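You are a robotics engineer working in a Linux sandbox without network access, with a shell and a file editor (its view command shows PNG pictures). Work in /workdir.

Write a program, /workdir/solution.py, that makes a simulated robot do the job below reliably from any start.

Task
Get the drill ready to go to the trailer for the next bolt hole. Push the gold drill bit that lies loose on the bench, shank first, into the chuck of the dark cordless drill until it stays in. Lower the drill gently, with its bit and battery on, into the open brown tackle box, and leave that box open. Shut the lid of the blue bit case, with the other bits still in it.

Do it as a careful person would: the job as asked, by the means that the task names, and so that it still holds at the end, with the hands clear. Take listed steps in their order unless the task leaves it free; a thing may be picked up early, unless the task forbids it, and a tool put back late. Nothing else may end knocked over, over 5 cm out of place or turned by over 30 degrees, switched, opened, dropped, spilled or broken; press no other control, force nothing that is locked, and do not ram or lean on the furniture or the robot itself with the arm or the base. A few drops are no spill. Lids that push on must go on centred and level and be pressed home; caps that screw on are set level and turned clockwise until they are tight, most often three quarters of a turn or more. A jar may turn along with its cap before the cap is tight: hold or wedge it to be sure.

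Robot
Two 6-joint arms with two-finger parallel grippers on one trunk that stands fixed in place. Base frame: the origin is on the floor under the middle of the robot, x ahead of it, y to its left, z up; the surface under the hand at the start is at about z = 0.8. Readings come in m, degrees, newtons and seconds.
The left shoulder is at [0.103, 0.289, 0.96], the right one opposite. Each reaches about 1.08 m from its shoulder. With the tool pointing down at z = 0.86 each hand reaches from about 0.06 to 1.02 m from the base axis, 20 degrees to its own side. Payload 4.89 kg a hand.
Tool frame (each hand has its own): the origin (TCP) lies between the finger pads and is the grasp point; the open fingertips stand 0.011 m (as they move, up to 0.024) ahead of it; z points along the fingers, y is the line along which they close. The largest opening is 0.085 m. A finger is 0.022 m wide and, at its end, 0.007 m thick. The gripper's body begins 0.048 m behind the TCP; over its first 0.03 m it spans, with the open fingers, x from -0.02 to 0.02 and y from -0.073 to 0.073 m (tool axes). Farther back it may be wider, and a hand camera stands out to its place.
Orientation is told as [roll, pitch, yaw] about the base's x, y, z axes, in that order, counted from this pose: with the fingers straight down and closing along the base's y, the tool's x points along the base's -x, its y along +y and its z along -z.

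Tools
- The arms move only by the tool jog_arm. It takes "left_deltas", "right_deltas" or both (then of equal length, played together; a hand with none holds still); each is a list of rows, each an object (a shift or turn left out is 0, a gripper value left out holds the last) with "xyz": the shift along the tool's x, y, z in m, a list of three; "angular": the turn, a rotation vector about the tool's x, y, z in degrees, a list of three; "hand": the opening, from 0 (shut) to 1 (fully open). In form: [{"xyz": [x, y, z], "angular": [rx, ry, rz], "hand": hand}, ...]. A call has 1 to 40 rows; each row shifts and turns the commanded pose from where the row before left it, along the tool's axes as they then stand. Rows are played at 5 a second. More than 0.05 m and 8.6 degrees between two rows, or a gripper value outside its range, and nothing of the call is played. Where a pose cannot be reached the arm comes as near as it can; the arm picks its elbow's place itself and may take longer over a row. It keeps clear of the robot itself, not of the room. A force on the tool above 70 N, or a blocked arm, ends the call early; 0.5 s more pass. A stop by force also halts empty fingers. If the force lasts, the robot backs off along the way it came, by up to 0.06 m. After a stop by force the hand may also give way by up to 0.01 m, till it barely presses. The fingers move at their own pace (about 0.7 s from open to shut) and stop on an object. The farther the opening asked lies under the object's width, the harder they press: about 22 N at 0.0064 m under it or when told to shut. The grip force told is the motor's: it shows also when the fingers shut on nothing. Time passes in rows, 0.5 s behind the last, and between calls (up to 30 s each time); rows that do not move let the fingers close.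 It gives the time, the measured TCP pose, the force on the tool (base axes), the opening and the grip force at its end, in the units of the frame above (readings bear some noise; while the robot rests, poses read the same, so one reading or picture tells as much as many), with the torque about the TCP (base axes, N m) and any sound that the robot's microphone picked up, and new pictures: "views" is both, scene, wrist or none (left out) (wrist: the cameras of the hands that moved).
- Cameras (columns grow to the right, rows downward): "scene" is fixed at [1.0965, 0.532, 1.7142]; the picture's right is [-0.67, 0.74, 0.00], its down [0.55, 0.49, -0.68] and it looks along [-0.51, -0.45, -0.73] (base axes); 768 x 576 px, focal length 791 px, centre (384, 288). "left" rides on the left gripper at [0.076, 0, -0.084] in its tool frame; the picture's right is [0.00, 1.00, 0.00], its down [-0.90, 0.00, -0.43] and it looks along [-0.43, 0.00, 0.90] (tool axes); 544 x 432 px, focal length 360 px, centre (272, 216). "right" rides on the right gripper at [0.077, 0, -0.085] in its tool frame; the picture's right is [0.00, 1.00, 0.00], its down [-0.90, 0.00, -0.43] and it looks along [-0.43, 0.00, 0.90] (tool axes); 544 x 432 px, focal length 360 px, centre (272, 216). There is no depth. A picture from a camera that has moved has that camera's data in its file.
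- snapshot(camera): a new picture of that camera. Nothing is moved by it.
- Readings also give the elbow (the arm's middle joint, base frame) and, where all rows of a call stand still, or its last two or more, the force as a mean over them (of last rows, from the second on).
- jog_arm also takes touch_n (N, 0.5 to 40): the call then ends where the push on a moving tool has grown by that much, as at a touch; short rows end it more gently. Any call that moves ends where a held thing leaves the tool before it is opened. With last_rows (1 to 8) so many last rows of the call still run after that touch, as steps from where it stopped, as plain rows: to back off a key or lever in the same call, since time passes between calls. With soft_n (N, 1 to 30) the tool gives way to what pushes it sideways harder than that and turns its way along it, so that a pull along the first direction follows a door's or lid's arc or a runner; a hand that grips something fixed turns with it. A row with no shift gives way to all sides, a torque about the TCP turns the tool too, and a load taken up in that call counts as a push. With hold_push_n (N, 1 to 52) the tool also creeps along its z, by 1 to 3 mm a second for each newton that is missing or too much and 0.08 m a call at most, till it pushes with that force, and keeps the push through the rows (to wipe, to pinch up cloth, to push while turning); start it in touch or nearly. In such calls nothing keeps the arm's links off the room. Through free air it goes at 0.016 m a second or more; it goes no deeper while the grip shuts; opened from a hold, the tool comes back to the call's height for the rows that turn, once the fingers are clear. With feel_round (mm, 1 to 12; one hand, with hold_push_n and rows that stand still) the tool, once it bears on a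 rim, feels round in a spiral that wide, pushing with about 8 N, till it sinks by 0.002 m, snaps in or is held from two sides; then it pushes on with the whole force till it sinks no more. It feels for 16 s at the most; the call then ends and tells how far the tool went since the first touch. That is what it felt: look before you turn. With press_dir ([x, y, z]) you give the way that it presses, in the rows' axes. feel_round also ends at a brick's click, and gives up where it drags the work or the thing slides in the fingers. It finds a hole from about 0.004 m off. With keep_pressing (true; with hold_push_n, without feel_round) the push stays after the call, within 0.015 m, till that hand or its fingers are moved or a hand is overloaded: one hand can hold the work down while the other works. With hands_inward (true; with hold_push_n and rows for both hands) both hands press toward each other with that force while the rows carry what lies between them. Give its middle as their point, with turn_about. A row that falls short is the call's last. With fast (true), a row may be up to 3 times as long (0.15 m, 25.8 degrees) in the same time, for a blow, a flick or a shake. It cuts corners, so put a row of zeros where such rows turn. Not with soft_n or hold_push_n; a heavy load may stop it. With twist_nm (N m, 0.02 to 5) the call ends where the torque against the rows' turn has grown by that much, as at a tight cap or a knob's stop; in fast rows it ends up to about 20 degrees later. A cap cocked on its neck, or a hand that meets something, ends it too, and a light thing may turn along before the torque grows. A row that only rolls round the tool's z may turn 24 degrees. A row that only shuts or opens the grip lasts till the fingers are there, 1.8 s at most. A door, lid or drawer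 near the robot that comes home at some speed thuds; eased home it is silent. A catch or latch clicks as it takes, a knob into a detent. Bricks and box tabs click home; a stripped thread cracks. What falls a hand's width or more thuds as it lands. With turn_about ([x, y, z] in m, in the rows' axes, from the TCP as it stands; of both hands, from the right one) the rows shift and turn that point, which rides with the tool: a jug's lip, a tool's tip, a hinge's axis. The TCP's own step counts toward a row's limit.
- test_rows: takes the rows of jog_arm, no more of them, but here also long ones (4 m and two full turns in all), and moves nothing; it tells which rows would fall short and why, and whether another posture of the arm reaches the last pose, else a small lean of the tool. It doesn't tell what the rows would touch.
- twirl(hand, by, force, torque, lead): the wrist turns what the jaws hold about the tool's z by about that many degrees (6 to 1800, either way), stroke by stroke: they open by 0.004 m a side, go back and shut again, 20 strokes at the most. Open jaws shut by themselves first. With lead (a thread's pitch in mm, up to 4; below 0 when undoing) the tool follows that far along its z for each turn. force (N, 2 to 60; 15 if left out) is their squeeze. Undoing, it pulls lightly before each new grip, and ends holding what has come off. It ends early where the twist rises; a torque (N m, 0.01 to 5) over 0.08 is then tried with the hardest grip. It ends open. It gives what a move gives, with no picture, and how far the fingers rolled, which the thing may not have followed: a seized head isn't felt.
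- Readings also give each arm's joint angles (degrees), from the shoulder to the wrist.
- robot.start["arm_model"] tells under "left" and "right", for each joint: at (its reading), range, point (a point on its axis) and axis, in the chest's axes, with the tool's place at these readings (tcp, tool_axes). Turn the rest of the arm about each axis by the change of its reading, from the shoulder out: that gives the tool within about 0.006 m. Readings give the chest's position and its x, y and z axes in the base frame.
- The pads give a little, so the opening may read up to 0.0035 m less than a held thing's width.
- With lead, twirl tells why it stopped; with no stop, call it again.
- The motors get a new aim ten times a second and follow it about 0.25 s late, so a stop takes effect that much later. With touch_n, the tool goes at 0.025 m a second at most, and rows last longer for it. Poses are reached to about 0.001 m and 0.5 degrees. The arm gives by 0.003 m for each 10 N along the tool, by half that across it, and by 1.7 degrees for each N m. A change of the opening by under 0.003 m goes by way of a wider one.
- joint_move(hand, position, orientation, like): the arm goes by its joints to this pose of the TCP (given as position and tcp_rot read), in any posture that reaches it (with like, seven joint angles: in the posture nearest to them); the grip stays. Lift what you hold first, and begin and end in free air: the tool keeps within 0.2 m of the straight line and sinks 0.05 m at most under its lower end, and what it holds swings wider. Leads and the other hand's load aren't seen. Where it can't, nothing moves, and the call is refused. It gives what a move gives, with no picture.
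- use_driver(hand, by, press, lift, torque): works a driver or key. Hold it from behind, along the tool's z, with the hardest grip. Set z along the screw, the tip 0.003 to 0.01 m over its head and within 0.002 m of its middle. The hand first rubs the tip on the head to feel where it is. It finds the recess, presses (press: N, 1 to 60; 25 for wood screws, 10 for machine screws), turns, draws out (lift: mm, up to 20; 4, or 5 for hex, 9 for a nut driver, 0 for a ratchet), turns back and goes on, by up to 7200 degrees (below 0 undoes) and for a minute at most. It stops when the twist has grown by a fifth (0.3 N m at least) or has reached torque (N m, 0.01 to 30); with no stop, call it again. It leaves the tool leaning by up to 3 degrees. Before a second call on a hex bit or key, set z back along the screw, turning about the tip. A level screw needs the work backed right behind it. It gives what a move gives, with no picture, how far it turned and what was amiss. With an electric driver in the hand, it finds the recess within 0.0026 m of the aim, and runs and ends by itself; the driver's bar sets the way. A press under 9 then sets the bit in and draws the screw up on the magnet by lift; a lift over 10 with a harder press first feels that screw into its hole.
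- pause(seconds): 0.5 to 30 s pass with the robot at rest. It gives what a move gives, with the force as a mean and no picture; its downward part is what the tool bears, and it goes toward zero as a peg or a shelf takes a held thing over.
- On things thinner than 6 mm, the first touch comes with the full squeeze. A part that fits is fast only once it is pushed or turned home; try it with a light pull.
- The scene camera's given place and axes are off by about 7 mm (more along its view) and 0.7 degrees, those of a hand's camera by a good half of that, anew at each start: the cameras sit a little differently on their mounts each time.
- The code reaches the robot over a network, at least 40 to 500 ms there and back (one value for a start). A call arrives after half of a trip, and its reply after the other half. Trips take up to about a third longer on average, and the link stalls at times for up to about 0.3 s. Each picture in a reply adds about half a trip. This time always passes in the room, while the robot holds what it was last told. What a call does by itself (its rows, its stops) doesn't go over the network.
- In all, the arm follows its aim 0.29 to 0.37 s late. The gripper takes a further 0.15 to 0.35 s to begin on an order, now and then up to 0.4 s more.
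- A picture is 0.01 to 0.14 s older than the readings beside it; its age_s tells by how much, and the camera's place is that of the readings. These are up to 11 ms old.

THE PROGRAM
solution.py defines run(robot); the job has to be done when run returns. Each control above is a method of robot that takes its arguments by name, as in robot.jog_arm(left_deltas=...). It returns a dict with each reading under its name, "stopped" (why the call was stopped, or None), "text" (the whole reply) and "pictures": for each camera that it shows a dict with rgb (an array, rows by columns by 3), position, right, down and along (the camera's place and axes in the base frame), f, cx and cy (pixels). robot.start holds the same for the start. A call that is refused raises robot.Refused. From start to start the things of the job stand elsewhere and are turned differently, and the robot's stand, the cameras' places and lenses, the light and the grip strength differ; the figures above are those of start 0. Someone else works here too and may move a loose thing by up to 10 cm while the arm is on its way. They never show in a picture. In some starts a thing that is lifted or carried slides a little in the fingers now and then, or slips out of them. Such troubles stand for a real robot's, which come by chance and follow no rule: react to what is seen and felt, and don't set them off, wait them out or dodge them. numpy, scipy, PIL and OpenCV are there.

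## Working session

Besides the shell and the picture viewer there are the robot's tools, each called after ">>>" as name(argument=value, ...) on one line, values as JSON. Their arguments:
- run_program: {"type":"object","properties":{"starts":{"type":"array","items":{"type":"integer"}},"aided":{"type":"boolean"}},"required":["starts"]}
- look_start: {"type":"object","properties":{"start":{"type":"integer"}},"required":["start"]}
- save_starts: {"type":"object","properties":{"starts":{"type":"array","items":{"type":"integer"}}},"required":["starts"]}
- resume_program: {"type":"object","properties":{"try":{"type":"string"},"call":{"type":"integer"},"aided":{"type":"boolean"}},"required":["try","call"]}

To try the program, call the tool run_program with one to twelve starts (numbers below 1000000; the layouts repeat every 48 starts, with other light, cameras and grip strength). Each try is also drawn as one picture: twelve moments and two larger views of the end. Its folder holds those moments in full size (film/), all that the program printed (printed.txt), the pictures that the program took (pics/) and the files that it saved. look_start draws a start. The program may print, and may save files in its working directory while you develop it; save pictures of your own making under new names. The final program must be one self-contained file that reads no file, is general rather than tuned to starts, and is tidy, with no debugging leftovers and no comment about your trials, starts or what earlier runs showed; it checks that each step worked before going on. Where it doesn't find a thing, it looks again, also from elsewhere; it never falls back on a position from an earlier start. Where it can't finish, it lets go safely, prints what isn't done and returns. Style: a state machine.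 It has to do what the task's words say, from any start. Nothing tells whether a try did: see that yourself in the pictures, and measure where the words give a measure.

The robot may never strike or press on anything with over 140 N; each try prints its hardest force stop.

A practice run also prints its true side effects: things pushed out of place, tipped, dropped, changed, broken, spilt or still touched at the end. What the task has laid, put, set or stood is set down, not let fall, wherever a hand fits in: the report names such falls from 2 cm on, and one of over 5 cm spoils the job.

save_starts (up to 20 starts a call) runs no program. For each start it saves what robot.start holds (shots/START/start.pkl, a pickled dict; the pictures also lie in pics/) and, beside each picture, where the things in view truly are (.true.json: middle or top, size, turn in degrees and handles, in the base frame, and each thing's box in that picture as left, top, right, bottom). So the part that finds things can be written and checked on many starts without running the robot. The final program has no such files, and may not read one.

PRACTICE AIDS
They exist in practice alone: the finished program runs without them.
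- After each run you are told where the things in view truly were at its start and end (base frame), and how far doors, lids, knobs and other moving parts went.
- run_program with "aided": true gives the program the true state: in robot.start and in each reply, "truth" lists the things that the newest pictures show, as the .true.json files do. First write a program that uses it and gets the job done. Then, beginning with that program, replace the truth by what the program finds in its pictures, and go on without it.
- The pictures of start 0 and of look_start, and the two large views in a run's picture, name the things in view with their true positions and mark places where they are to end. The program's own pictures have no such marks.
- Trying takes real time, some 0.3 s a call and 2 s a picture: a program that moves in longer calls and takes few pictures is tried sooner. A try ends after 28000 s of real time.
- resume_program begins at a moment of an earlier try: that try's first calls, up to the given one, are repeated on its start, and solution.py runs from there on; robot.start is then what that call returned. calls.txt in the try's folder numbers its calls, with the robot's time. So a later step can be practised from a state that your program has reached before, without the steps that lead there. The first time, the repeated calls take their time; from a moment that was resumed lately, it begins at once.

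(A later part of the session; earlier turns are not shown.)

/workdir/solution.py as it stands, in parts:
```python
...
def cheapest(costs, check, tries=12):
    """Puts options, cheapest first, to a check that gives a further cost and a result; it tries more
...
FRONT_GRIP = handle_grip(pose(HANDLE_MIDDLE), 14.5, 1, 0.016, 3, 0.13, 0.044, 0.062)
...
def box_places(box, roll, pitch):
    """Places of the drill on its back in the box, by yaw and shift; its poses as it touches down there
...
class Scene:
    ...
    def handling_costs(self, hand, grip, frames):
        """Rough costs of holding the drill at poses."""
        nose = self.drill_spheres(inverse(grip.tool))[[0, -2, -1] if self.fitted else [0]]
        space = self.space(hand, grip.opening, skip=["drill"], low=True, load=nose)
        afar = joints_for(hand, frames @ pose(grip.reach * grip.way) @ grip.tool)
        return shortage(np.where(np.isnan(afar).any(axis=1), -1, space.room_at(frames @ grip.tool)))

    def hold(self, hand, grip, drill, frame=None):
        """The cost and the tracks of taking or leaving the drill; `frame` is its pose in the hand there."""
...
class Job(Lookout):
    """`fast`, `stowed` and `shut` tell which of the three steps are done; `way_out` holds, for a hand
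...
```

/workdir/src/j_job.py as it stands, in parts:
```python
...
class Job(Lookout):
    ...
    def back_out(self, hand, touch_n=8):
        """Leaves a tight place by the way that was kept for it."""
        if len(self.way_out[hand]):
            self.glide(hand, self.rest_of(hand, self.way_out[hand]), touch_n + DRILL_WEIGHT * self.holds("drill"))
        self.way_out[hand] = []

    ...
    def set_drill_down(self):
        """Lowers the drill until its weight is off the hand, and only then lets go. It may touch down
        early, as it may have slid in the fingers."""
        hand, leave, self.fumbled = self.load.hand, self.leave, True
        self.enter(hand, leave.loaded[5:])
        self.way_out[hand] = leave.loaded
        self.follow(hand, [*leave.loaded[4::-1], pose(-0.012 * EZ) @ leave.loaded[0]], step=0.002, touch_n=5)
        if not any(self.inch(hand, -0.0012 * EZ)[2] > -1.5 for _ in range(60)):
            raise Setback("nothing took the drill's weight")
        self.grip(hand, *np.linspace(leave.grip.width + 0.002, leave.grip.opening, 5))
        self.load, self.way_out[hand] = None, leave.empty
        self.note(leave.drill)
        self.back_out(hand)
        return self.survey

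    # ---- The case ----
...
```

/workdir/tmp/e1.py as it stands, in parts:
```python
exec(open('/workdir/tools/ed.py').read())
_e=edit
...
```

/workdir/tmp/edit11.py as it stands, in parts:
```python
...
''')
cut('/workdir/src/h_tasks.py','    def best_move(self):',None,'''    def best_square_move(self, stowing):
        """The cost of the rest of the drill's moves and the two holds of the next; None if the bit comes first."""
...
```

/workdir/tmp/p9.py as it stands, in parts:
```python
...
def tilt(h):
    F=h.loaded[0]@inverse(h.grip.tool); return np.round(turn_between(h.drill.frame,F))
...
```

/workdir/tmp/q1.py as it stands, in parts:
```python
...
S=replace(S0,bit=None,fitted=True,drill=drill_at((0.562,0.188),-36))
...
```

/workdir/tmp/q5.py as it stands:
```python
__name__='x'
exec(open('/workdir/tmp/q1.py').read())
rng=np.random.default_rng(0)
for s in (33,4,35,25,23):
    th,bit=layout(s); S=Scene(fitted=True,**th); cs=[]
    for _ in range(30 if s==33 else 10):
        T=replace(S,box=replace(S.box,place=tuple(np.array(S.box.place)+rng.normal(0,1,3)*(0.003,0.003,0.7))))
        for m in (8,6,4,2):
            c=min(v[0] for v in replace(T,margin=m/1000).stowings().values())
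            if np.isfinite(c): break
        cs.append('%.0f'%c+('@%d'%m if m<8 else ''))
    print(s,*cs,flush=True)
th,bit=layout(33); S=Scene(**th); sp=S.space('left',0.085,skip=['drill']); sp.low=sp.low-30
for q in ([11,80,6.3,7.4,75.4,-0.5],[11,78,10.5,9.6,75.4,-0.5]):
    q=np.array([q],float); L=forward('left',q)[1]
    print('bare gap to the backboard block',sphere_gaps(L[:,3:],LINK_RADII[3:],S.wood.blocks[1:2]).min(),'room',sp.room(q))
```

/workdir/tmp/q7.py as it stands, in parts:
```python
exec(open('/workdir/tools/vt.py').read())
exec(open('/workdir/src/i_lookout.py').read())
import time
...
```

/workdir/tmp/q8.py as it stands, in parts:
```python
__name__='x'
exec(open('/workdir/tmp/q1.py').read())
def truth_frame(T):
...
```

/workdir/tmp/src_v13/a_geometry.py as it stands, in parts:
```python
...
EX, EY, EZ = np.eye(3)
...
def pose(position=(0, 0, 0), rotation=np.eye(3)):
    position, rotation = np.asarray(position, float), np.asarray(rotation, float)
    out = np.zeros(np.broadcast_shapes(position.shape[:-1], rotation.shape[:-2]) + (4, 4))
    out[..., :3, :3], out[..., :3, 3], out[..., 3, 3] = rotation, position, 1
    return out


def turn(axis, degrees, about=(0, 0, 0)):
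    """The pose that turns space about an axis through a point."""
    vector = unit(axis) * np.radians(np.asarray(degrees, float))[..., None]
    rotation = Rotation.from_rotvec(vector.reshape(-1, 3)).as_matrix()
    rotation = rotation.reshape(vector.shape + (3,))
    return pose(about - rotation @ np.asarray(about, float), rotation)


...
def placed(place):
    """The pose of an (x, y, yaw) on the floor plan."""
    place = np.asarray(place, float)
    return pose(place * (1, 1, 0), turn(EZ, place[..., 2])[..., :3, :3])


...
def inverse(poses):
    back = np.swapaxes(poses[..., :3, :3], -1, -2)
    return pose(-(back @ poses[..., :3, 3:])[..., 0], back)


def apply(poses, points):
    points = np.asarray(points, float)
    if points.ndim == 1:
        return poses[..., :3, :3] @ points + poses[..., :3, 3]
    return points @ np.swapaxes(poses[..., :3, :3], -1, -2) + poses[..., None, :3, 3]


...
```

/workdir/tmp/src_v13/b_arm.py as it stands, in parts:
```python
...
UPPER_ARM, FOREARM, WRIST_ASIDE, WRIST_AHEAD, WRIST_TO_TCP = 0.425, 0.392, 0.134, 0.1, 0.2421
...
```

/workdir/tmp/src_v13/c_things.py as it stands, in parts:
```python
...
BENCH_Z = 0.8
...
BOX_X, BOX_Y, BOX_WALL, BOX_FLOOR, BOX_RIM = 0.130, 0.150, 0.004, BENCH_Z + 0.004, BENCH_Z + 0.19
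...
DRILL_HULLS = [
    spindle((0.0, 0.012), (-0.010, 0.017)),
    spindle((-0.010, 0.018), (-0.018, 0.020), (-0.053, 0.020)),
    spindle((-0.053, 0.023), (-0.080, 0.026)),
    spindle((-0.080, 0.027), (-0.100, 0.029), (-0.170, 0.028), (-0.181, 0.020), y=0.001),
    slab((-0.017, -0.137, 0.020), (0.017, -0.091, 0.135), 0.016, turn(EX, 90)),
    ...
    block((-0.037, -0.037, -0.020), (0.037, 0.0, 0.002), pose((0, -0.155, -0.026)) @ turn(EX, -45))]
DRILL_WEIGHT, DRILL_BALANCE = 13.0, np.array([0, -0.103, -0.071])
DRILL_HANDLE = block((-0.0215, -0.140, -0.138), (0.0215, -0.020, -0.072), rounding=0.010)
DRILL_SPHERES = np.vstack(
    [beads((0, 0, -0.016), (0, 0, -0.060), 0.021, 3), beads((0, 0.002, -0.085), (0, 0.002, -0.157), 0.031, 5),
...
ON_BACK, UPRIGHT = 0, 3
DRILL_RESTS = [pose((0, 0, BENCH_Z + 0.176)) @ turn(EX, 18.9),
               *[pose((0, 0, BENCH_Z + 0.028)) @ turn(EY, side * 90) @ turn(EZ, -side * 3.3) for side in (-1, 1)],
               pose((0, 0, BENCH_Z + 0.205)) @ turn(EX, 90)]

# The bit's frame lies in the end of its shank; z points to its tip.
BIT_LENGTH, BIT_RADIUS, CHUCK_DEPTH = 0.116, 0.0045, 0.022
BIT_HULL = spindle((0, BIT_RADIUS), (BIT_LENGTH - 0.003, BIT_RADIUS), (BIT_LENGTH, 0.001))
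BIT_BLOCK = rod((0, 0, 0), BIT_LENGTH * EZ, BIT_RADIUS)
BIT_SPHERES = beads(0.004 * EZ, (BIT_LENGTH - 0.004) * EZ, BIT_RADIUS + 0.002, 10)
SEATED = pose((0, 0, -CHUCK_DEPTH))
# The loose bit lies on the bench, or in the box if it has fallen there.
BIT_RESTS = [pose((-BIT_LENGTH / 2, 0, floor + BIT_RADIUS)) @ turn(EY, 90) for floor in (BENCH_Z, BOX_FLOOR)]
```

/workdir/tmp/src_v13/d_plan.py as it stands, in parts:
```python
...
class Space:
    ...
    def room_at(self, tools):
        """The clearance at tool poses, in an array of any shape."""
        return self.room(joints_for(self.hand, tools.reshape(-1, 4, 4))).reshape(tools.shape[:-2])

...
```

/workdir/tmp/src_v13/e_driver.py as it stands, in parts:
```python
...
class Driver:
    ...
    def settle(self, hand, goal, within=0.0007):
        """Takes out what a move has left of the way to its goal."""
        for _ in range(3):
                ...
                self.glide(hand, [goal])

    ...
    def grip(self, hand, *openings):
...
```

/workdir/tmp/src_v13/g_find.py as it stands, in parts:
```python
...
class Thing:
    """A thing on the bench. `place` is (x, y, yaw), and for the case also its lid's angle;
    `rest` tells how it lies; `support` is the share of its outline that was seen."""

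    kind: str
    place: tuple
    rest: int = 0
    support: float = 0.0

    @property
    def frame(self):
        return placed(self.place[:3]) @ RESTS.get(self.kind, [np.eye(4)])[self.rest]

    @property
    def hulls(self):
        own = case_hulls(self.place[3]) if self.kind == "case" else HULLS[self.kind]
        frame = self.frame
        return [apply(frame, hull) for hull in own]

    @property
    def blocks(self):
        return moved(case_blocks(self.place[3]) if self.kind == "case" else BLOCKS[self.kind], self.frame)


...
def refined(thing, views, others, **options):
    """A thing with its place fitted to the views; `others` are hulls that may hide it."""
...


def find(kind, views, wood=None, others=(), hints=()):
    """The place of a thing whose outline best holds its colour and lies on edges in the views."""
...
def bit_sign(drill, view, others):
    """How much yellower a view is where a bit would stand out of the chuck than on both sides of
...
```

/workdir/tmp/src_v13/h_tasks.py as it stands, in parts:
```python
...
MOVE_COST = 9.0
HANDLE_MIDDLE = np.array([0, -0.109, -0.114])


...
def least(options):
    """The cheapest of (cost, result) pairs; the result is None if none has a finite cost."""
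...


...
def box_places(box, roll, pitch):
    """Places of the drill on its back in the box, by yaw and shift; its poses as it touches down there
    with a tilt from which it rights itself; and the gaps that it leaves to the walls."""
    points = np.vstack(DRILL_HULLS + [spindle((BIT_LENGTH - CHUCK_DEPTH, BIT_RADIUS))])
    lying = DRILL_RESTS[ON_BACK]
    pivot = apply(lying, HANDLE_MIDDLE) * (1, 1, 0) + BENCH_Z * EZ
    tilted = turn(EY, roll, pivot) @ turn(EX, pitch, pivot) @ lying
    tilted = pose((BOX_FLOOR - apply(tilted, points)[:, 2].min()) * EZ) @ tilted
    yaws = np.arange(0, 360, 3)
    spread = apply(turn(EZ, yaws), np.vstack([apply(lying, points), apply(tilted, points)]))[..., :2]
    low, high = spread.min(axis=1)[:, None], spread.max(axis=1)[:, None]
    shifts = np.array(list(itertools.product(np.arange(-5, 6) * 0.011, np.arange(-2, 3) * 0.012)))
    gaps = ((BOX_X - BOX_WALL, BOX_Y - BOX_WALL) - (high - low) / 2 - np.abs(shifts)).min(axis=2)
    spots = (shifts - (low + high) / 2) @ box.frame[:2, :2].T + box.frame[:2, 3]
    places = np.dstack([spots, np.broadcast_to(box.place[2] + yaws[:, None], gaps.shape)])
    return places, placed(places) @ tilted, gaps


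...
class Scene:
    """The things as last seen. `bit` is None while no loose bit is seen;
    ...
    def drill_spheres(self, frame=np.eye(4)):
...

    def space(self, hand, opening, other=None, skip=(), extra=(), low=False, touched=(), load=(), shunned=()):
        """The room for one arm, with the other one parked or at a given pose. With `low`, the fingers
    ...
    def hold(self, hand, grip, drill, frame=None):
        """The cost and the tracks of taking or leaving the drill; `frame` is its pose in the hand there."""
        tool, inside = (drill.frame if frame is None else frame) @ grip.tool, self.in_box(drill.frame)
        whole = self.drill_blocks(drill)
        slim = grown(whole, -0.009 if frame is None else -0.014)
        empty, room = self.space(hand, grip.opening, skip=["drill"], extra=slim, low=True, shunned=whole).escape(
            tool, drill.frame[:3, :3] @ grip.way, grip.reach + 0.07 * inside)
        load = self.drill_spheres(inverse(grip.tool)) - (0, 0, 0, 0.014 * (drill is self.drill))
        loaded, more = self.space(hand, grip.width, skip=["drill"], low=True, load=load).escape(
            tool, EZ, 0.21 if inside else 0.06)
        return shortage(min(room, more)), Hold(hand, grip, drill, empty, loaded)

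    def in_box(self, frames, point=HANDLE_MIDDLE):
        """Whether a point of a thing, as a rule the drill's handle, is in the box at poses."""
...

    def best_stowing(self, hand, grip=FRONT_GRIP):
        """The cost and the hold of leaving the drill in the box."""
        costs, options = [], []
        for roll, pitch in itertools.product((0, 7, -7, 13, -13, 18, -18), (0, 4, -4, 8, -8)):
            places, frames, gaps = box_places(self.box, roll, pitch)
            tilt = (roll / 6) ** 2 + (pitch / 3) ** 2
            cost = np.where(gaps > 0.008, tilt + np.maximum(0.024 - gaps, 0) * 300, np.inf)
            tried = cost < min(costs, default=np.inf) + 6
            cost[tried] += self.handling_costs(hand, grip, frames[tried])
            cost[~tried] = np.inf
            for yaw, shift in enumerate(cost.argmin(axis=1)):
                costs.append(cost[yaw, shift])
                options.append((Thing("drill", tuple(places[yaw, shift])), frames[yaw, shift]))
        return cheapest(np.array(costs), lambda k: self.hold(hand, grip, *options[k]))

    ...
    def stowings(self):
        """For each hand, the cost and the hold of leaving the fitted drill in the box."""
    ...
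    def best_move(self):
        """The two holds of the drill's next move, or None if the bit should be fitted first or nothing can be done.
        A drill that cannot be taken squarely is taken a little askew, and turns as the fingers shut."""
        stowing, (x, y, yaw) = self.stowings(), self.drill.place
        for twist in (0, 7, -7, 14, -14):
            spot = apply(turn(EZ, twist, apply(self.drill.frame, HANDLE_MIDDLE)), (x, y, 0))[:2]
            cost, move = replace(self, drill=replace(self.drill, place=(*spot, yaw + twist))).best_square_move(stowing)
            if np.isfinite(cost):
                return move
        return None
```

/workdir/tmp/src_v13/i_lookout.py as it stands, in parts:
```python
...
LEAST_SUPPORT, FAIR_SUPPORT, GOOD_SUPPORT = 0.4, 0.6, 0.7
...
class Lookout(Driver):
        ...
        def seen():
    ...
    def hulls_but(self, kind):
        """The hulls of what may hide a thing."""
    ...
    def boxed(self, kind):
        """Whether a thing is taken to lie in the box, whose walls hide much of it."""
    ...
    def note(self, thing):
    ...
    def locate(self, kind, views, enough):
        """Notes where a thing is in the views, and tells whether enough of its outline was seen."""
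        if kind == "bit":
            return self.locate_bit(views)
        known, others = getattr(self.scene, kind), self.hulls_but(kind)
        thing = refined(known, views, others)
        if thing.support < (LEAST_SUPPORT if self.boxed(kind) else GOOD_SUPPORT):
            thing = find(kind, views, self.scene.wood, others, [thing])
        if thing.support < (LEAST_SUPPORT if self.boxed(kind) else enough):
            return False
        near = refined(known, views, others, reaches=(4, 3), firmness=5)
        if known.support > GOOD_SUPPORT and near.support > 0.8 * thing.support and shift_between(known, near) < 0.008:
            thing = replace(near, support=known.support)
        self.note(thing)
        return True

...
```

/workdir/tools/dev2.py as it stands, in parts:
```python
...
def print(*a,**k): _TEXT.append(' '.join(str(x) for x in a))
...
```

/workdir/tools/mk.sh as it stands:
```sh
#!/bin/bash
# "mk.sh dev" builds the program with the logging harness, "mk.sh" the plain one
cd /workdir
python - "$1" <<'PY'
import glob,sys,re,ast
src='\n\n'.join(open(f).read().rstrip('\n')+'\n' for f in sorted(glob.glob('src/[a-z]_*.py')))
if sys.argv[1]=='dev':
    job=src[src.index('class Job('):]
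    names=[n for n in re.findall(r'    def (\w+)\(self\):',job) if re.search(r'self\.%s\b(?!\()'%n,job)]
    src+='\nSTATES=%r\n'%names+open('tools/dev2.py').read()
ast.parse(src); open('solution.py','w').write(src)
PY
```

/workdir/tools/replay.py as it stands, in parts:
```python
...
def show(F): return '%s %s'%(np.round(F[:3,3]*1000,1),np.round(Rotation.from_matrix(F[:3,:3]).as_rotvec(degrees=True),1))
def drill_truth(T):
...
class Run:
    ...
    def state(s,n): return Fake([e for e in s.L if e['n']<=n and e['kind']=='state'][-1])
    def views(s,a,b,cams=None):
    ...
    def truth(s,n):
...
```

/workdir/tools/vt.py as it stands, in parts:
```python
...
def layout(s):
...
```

View /workdir/tmp/r1.png

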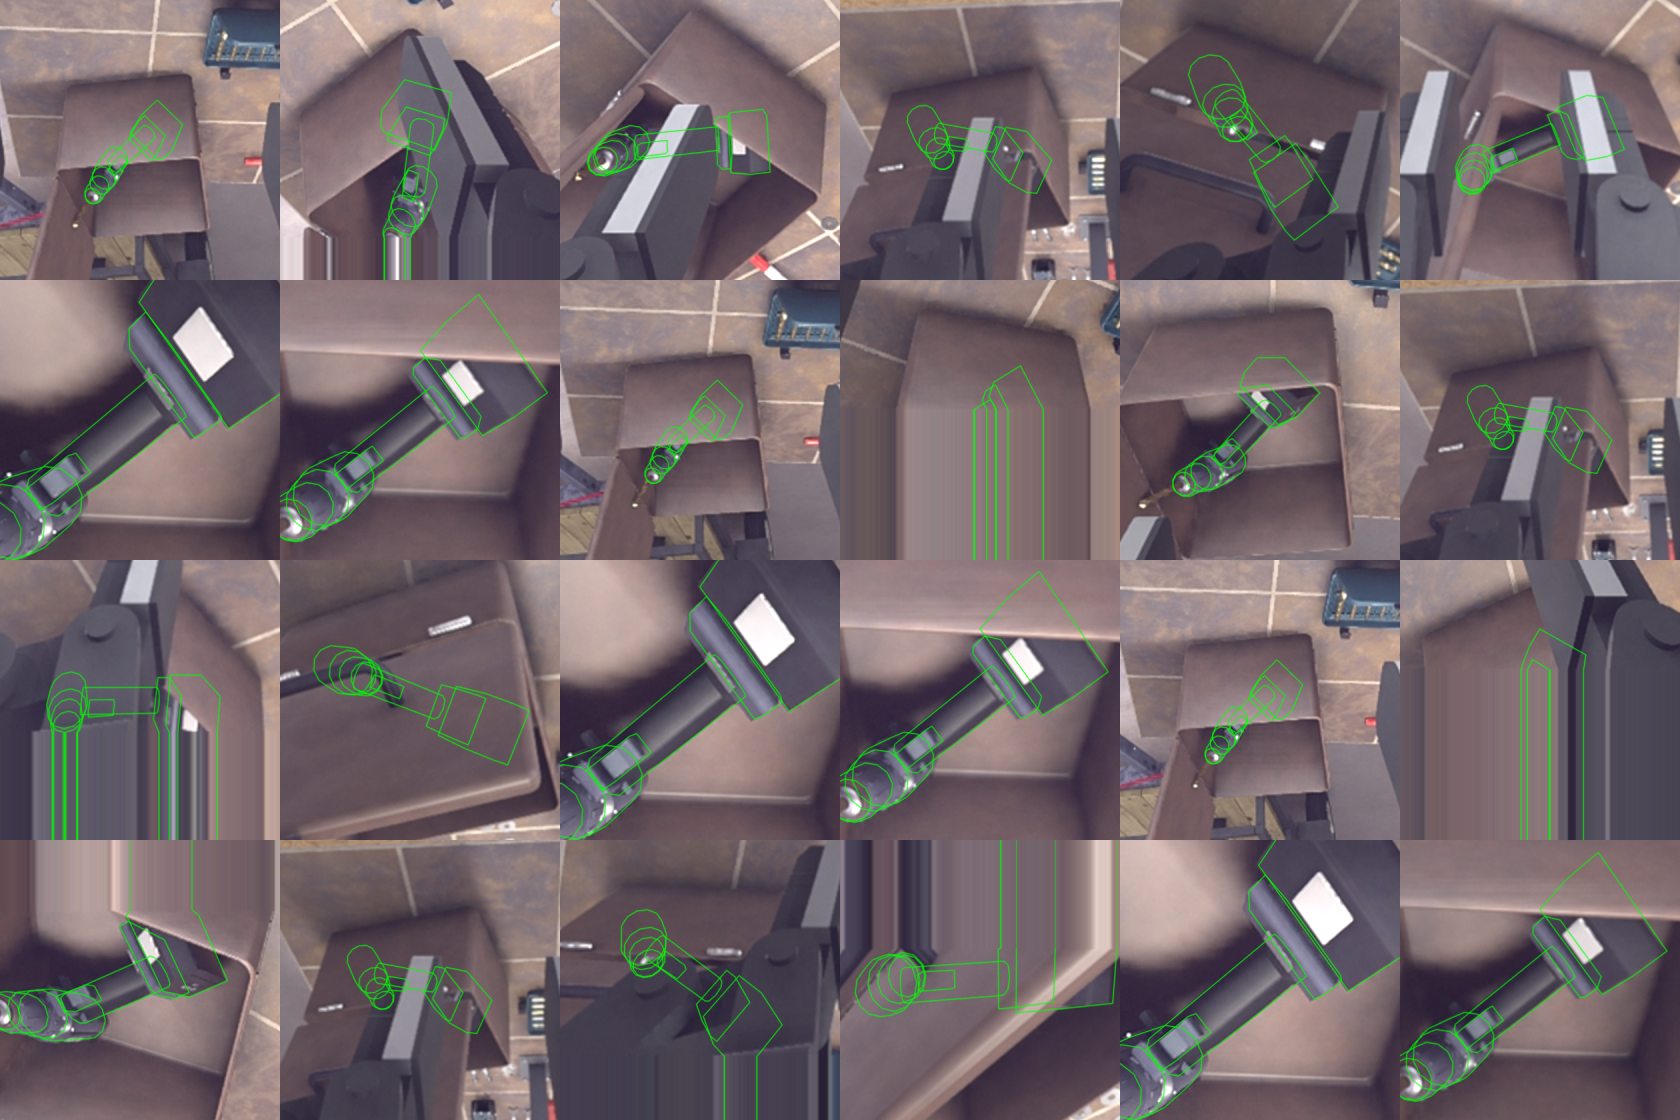

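```bash
cd /workdir && cat tools/ed.py tools/mkx.sh tools/st.py; cat tmp/q7.py; python - <<'E'
import re
def sub(f,a,b):
    s=open(f).read(); assert s.count(a)==1,(f,a,s.count(a)); open(f,'w').write(s.replace(a,b))
sub('src/c_things.py','''               pose((0, 0, BENCH_Z + 0.205)) @ turn(EX, 90)]

''','''               pose((0, 0, BENCH_Z + 0.205)) @ turn(EX, 90)]


def tilted_in_box(roll, pitch=0.0):
    """The pose of the drill on its back as it touches the box's floor with a tilt."""
    lying = DRILL_RESTS[ON_BACK]
    pivot = apply(lying, HANDLE_MIDDLE) * (1, 1, 0) + BENCH_Z * EZ
    tilted = turn(EY, roll, pivot) @ turn(EX, pitch, pivot) @ lying
    return pose((BOX_FLOOR - apply(tilted, np.vstack(DRILL_HULLS))[:, 2].min()) * EZ) @ tilted


''')
sub('src/c_things.py','''DRILL_WEIGHT, DRILL_BALANCE = 13.0, np.array([0, -0.103, -0.071])
''','''DRILL_WEIGHT, DRILL_BALANCE = 13.0, np.array([0, -0.103, -0.071])
HANDLE_MIDDLE = np.array([0, -0.109, -0.114])
''')
sub('src/h_tasks.py','''HANDLE_MIDDLE = np.array([0, -0.109, -0.114])
''','')
sub('src/h_tasks.py','''    lying = DRILL_RESTS[ON_BACK]
    pivot = apply(lying, HANDLE_MIDDLE) * (1, 1, 0) + BENCH_Z * EZ
    tilted = turn(EY, roll, pivot) @ turn(EX, pitch, pivot) @ lying
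    tilted = pose((BOX_FLOOR - apply(tilted, points)[:, 2].min()) * EZ) @ tilted
    yaws = np.arange(0, 360, 3)
''','''    lying, tilted, yaws = DRILL_RESTS[ON_BACK], tilted_in_box(roll, pitch), np.arange(0, 360, 3)
''')
sub('src/h_tasks.py','''        """The cost and the tracks of taking or leaving the drill; `frame` is its pose in the hand there."""
        tool, inside = (drill.frame if frame is None else frame) @ grip.tool, self.in_box(drill.frame)
''','''        """The cost and the tracks of taking or leaving the drill. `frame` is its pose in the hand where it is
        set down tilted; the opened fingers then swing from the wrist to help it right itself."""
        tool, inside = (drill.frame if frame is None else frame) @ grip.tool, self.in_box(drill.frame)
        opened = tool if frame is None else tool @ turn(EX, -15 * tool[2, 1], -WRIST_TO_TCP * EZ)
''')
sub('src/h_tasks.py','''            tool, drill.frame[:3, :3] @ grip.way,''','''            opened, drill.frame[:3, :3] @ grip.way,''')
sub('src/h_tasks.py','''self.stowings(), self.drill.place
''','''self.stowings(), self.drill.place[:3]
''')
sub('src/g_find.py','''    """A thing on the bench. `place` is (x, y, yaw), and for the case also its lid's angle;
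    `rest` tells how it lies; `support` is the share of its outline that was seen."""''','''    """A thing on the bench. `place` is (x, y, yaw), followed by the lid's angle for the case and by the roll
    for a drill that leans in the box; `rest` tells how it lies; `support` is the share of its outline that was seen."""''')
sub('src/g_find.py','''    def frame(self):
''','''    def frame(self):
        if self.kind == "drill" and len(self.place) > 3:
            return placed(self.place[:3]) @ tilted_in_box(self.place[3])
''')
sub('src/i_lookout.py','''            thing = find(kind, views, self.scene.wood, others, [thing])
''','''            leaning = [refined(Thing(kind, (*known.place[:3], roll)), views, others)
                       for roll in (-55, -40, -25, 25, 40, 55) if self.boxed(kind)]
            thing = find(kind, views, self.scene.wood, others, [thing] + leaning)
''')
sub('src/j_job.py','''        self.note(leave.drill)
        self.back_out(hand)
''','''        self.note(leave.drill)
        self.settle(hand, self.tool(hand) @ inverse(leave.loaded[0]) @ leave.empty[0], within=0.003)
        self.back_out(hand)
''')
E
cat > tmp/r2.py <<'E'
exec(open('/workdir/tools/replay.py').read())
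import time
R=Run('071_start480004')
F=drill_truth(R.truth(437))
for hi in (322,330,340,388):
    j=R.state(294); V=R.views(294,hi); t=time.time()
    ok=j.locate('drill',V,FAIR_SUPPORT); d=j.scene.drill
    print(hi,ok,np.array(d.place),d.rest,'%.2f'%d.support,show(inverse(F)@d.frame),'boxed',j.boxed('drill'),np.array([bit_sign(d.frame,v,j.hulls_but('drill')) for v in V]),'%.0fs'%(time.time()-t))
    ok=j.locate('drill',V,FAIR_SUPPORT); print('   again',ok,np.array(j.scene.drill.place),j.scene.drill.support)
j=R.state(294); V=R.views(294,340); k=j.scene.drill
for roll in range(-60,61,10):
    d=refined(Thing('drill',(*k.place[:3],roll)),V,j.hulls_but('drill')); print(roll,np.array(d.place),'%.2f'%d.support)
E
python tmp/r2.py
```

```text
def edit(p,*pairs):
    s=open(p).read()
    for a,b in pairs:
        assert s.count(a)==1,(p,a,s.count(a))
        s=s.replace(a,b)
    open(p,'w').write(s)
def cut(p,a,b,new):
    s=open(p).read(); i=s.index(a); j=s.index(b,i) if b else len(s); open(p,'w').write(s[:i]+new+s[j:])
def sub(n,a,b): edit('/workdir/src/%s.py'%n,(a,b))
#!/bin/bash
# builds an experiment: all sources + helpers + the given file (which defines run)
cd /workdir
{ cat src/[a-z]_*.py; sed -n '/^np.set_printoptions/,/^class Tap/p' tools/dev2.py | grep -v '^class Tap'; echo "def truth(r): return {t['name']:t for t in r['truth']}"; cat "$1"; } > solution.py
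python -c "import ast;ast.parse(open('solution.py').read())"
import pickle,glob,sys,time
exec(''.join(open(f).read() for f in sorted(glob.glob('/workdir/src/[a-z]_*.py'))))
np.set_printoptions(precision=3,suppress=True,linewidth=180)
def unplain(o):
    if isinstance(o,tuple) and len(o)==2 and isinstance(o[0],str) and o[0] in ('Thing','Scene','Load','Hold','Grip'):
        c=globals()[o[0]]; return c(**{k:unplain(v) for k,v in o[1].items() if k in c.__dataclass_fields__})
    return o
def states(run):
    return [(e['n'],e['name'],{k:unplain(v) for k,v in pickle.loads(e['state']).items()}) for e in pickle.load(open(run+'/log.pkl','rb')) if e['kind']=='state']
exec(open('/workdir/tools/vt.py').read())
exec(open('/workdir/src/i_lookout.py').read())
import time
part=int(sys.argv[1]); rng=np.random.default_rng(part+int(sys.argv[2]))
class F(Lookout):
    def __init__(s): pass
    def tool(s,h): return s.T[h]
def jitter(d,deg,mm):
    a=rng.uniform(-deg,deg); x,y,yaw=d.place
    p=apply(turn(EZ,a,apply(d.frame,HANDLE_MIDDLE)),(x,y,0))[:2]+rng.uniform(-mm,mm,2)/1000
    return replace(d,place=(*p,yaw+a))

def play(S):
    out=[]
    for k in range(12):
        m=S.best_move()
        if m:
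            take,leave=m; inside=S.in_box(leave.drill.frame); tw=take.drill.place[2]-S.drill.place[2]
            e=min(np.nanmin(joints_for(take.hand,t)[:,2]) for H in m for t in (H.empty,H.loaded))
            out.append(('BOX' if inside else 'r%d'%leave.drill.rest)+take.hand[0]+('~%d'%tw if abs(tw)>1 else '')+('!' if take.grip.cost else '')+('(e%d)'%e if e<22 else ''))
            if inside: return out
            S=replace(S,drill=jitter(leave.drill,13 if leave.drill.rest==UPRIGHT else 4,6))
        elif not S.fitted and S.drill.rest==0 and S.best_bit_grasp()[1] is not None: S=replace(S,bit=None,fitted=True); out.append('bit')
        elif S.margin>0.003: S=replace(S,margin=S.margin-0.002); out.append('CLOSER')
        else: return out+['STUCK']
    return out+['LOOP']
def noisy(t): return replace(t,place=(*(np.array(t.place[:3])+rng.normal(0,1,3)*(0.002,0.002,0.5)),*t.place[3:]))
for s in range(part,48,2):
    L=layout(s)
    if L is None: continue
    th,bit=L; c=apply(bit,0.058*EZ); res={}
    for _ in range(6 if th['drill'].rest else 2):
        r=' '.join(play(Scene(bit=Thing('bit',(c[0],c[1],135.)),**{k:noisy(t) for k,t in th.items()}))); res[r]=res.get(r,0)+1
    print(s,res,flush=True)
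322 True [  0.94  -0.16 555.76  28.23] 0 0.67 [-3.3 -0.1 10.9] [ 3.1 -1.9  1.4] boxed True [0.07 0.   0.   0.   0.   0.  ] 3s
   again True [  0.94  -0.15 555.78  29.78] 0.7362498729473491
330 True [  0.95  -0.16 554.86  30.96] 0 0.69 [ 1.5  1.8 10.2] [ 3.6  0.4 -0.2] boxed True [0.08 0.   0.   0.   0.   0.   0.18] 3s
   again True [  0.95  -0.16 554.87  31.01] 0.7000750889053826
340 True [  0.95  -0.16 555.03  30.7 ] 0 0.69 [ 0.9  1.8 10.1] [3.5 0.2 0. ] boxed True [0.08 0.   0.   0.   0.   0.   0.18 0.14] 3s
   again True [  0.95  -0.16 555.03  30.78] 0.687414002316953
388 True [  0.95  -0.16 555.04  30.82] 0 0.66 [ 0.9  1.7 10. ] [3.5 0.4 0. ] boxed True [0.08 0.   0.   0.   0.   0.   0.18 0.14 0.07 0.   0.14 0.   0.   0.   0.19 0.14] 5s
   again True [  0.95  -0.16 555.04  30.86] 0.6590775907772822
-60 [  0.92  -0.17 548.16 -62.49] 0.11
-50 [  0.92  -0.17 550.55 -54.75] 0.11
-40 [  0.92  -0.18 553.48 -47.32] 0.15
-30 [  0.92  -0.17 553.04 -32.34] 0.10
-20 [  0.93  -0.17 556.57 -14.74] 0.14
-10 [  0.94  -0.17 552.59  10.31] 0.33
0 [  0.94  -0.17 552.7   10.68] 0.34
10 [  0.94  -0.17 552.91  11.24] 0.35
20 [  0.95  -0.16 555.03  30.68] 0.69
30 [  0.95  -0.16 555.02  30.75] 0.68
40 [  0.95  -0.16 556.46  43.1 ] 0.38
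50 [  0.95  -0.15 557.62  47.95] 0.36
60 [  0.95  -0.17 551.34  64.97] 0.20
```

```bash
cd /workdir && cat > tmp/r3.py <<'E'
exec(open('/workdir/tools/replay.py').read())
from scipy.optimize import minimize_scalar
print([(r,round(minimize_scalar(lambda p:apply(tilted_in_box(r,p),DRILL_BALANCE)[2],bounds=(-25,25),method='bounded').x,1)) for r in range(0,75,8)])
E
python tmp/r3.py
python - <<'E'
exec(open('/workdir/tools/ed.py').read())
sub('g_find','tilted_in_box(self.place[3])','tilted_in_box(self.place[3], -abs(self.place[3]) / 9)')
sub('i_lookout','(-55, -40, -25, 25, 40, 55)','(-55, -40, -25, -12, 12, 25, 40, 55)')
E
python tmp/r2.py; (time python tmp/q5.py) 2>&1 | head -8
```

```text
[(0, np.float64(0.4)), (8, np.float64(-1.0)), (16, np.float64(-2.1)), (24, np.float64(-3.0)), (32, np.float64(-4.0)), (40, np.float64(-5.1)), (48, np.float64(-6.4)), (56, np.float64(-7.8)), (64, np.float64(-9.2)), (72, np.float64(-11.7))]
322 True [  0.95  -0.15 555.57  30.78] 0 0.80 [ 0.3  0.9 -0.1] [-0.2  0.5  0.5] boxed True [0.08 0.   0.   0.   0.   0.  ] 3s
   again True [  0.95  -0.15 555.57  30.77] 0.7987242583150472
330 True [  0.95  -0.15 555.2   30.24] 0 0.76 [-0.1  2.6 -0. ] [ 0.  -0.2  0.3] boxed True [0.08 0.   0.   0.   0.   0.   0.18] 3s
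   again True [  0.95  -0.15 555.21  30.24] 0.7642511595601214
340 True [  0.95  -0.15 555.29  30.17] 0 0.77 [-0.3  2.6 -0. ] [-0.  -0.2  0.4] boxed True [0.08 0.   0.   0.   0.   0.   0.18 0.14] 3s
   again True [  0.95  -0.15 555.29  30.18] 0.7729446180132431
388 True [  0.95  -0.15 555.34  30.07] 0 0.74 [-0.6  2.6 -0.1] [-0.  -0.3  0.5] boxed True [0.08 0.   0.   0.   0.   0.   0.18 0.14 0.07 0.   0.14 0.   0.   0.   0.18 0.14] 5s
   again True [  0.95  -0.15 555.34  30.07] 0.7412396800318068
-60 [  0.92  -0.16 548.29 -52.8 ] 0.14
-50 [  0.93  -0.16 546.88 -47.15] 0.13
-40 [  0.93  -0.16 554.33 -40.3 ] 0.10
-30 [  0.93  -0.16 554.86 -28.79] 0.10
-20 [  0.93  -0.17 552.46  -4.59] 0.19
-10 [  0.94  -0.17 552.16  10.19] 0.37
0 [  0.94  -0.16 552.51  11.22] 0.36
10 [  0.94  -0.16 552.74  11.9 ] 0.35
20 [  0.95  -0.15 555.29  30.15] 0.77
30 [  0.95  -0.15 555.28  30.17] 0.77
40 [  0.95  -0.16 555.26  43.86] 0.37
50 [  0.96  -0.16 555.29  57.97] 0.27
60 [  0.96  -0.17 551.36  69.32] 0.20
33 28 27 23 26 23 25 24 27 23 27 25 26 28 27@6 25 30 25 28 26 25 28@6 24 26 28 28@6 29 24 22 27 27@6
4 22 22 24 22 24 22 21 23 31@4 24
35 22 19 19 19 19 22 16 24 24 23
25 20 20 20 19 19 20 19 19 20 19
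23 12 11 11 10 11 11 11 10 11 9
bare gap to the backboard block 0.024306631565093995 room [-0.037]
bare gap to the backboard block 0.038348494946956635 room [-0.037]
```

```bash
cd /workdir && cat > tmp/q9.py <<'E'
__name__='x'
exec(open('/workdir/tmp/q1.py').read())
import time
src=open('/workdir/src/h_tasks.py').read()
variants={'now':src,'wide':src.replace('(0, 7, -7, 13, -13, 18, -18), (0, 4, -4, 8, -8)','(0, 7, -7, 13, -13, 18, -18, 22, -22), (0, 4, -4, 8, -8, 12, -12)')}
name=sys.argv[1]; exec(variants[name])
rng=np.random.default_rng(0)
for s in (33,4,35,25,23):
    th,bit=layout(s); S=Scene(fitted=True,**th); cs=[]; t=time.time()
    for _ in range(8):
        T=replace(S,box=replace(S.box,place=tuple(np.array(S.box.place)+rng.normal(0,1,3)*(0.003,0.003,0.7))))
        c,H=least(T.stowings().values())
        if H is None: cs.append('none'); continue
        Fr=H.loaded[0]@inverse(H.grip.tool); rel=Rotation.from_matrix((inverse(placed(H.drill.place))@Fr@inverse(DRILL_RESTS[0]))[:3,:3]).as_euler('xyz',degrees=True)
        sp=T.space(H.hand,H.grip.width,skip=['drill'],low=True,load=T.drill_spheres(inverse(H.grip.tool)))
        cs.append('%.0f:%s r%.0f p%.0f room%.0f'%(c,H.hand[0],rel[1],rel[0],1000*sp.room_at(H.loaded).min()))
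    print(name,s,' | '.join(cs),'%.0fs'%((time.time()-t)/8),flush=True)
E
python tmp/q9.py now > tmp/q9a.txt & python tmp/q9.py wide > tmp/q9b.txt; wait; cat tmp/q9a.txt tmp/q9b.txt
```

```text
now 33 28:r r18 p4 room2 | 27:r r18 p4 room2 | 23:r r18 p4 room5 | 26:r r18 p4 room3 | 23:r r18 p4 room5 | 25:r r18 p4 room3 | 24:r r18 p4 room4 | 27:r r18 p4 room2 1s
now 4 30:l r18 p8 room6 | 22:l r18 p8 room9 | 22:l r18 p8 room9 | 25:l r-18 p8 room8 | 22:l r18 p8 room9 | none | none | 22:l r-18 p8 room9 1s
now 35 23:l r-18 p8 room12 | 19:l r-18 p4 room6 | 19:l r-18 p4 room11 | 28:l r-18 p8 room11 | 22:l r-18 p4 room6 | 19:l r-18 p4 room6 | 22:l r-18 p8 room12 | 16:l r-18 p4 room9 1s
now 25 19:r r-18 p4 room7 | 19:r r-18 p4 room7 | 19:r r-18 p4 room7 | 20:r r-18 p4 room7 | 19:r r-18 p4 room7 | 19:r r-18 p4 room7 | 20:r r-18 p4 room7 | 19:r r-18 p4 room7 1s
now 23 11:r r-13 p0 room8 | 10:r r-13 p0 room10 | 11:r r-13 p0 room9 | 9:r r-13 p0 room11 | 9:r r-13 p0 room13 | 11:r r-13 p0 room8 | 11:r r-13 p0 room8 | 11:r r-13 p-0 room9 1s
wide 33 22:r r22 p4 room8 | 21:r r22 p4 room8 | 23:r r18 p4 room5 | 21:r r22 p4 room8 | 23:r r18 p4 room5 | 21:r r22 p4 room8 | 21:r r22 p4 room8 | 21:r r22 p4 room8 1s
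wide 4 26:l r-22 p8 room8 | 24:l r-22 p4 room8 | 23:l r-22 p4 room8 | 25:l r-18 p8 room8 | 24:l r-22 p4 room8 | 27:l r-22 p8 room8 | 26:l r-22 p8 room8 | 21:l r-22 p4 room8 2s
wide 35 22:l r-22 p4 room8 | 19:l r-18 p4 room6 | 19:l r-18 p4 room11 | 22:l r-22 p4 room8 | 22:l r-22 p-0 room6 | 19:l r-18 p4 room6 | 22:l r-22 p4 room8 | 16:l r-18 p4 room9 2s
wide 25 19:r r-18 p4 room7 | 19:r r-18 p4 room7 | 19:r r-18 p4 room7 | 20:r r-18 p4 room7 | 19:r r-18 p4 room7 | 19:r r-18 p4 room7 | 20:r r-18 p4 room7 | 19:r r-18 p4 room7 1s
wide 23 11:r r-13 p0 room8 | 10:r r-13 p0 room10 | 11:r r-13 p0 room9 | 9:r r-13 p0 room11 | 9:r r-13 p0 room13 | 11:r r-13 p0 room8 | 11:r r-13 p0 room8 | 11:r r-13 p-0 room9 1s
```

```bash
cd /workdir && cat > tmp/x_roll.py <<'E'

# experiment: stow the drill with a forced large roll
def _stow(self, hand, grip=FRONT_GRIP):
    costs, options = [], []
    for roll, pitch in itertools.product((_ROLL[0],-_ROLL[0]), (_ROLL[1],)):
        places, frames, gaps = box_places(self.box, roll, pitch)
        cost = np.where(gaps > 0.008, np.maximum(0.024 - gaps, 0) * 300, np.inf)
        tried = np.isfinite(cost)
        cost[tried] += self.handling_costs(hand, grip, frames[tried])
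        for yaw, shift in enumerate(cost.argmin(axis=1)):
            costs.append(cost[yaw, shift])
            options.append((Thing("drill", tuple(places[yaw, shift])), frames[yaw, shift]))
    return cheapest(np.array(costs), lambda k: self.hold(hand, grip, *options[k]))
Scene.best_stowing=_stow
_ROLL=[22,4]
Job.sees_bit_in_chuck=lambda s,v:True
def _nobit(s,views):
    s.scene=replace(s.scene,bit=None); s.fast=True; return True
Job.locate_bit=_nobit
Job.shut_case=lambda s:None
E
tools/mk.sh dev; cat tmp/x_roll.py >> solution.py; python - <<'E'
__name__='x'
exec(open('/workdir/tmp/q1.py').read())
for s in (4,25,33,35,23,0,1,2,5,6): print(s,layout(s)[0]['drill'].rest,end='; ')
E
```

```text
4 0; 25 1; 33 1; 35 0; 23 0; Traceback (most recent call last):
  File "<stdin>", line 3, in <module>
TypeError: 'NoneType' object is not subscriptable
```

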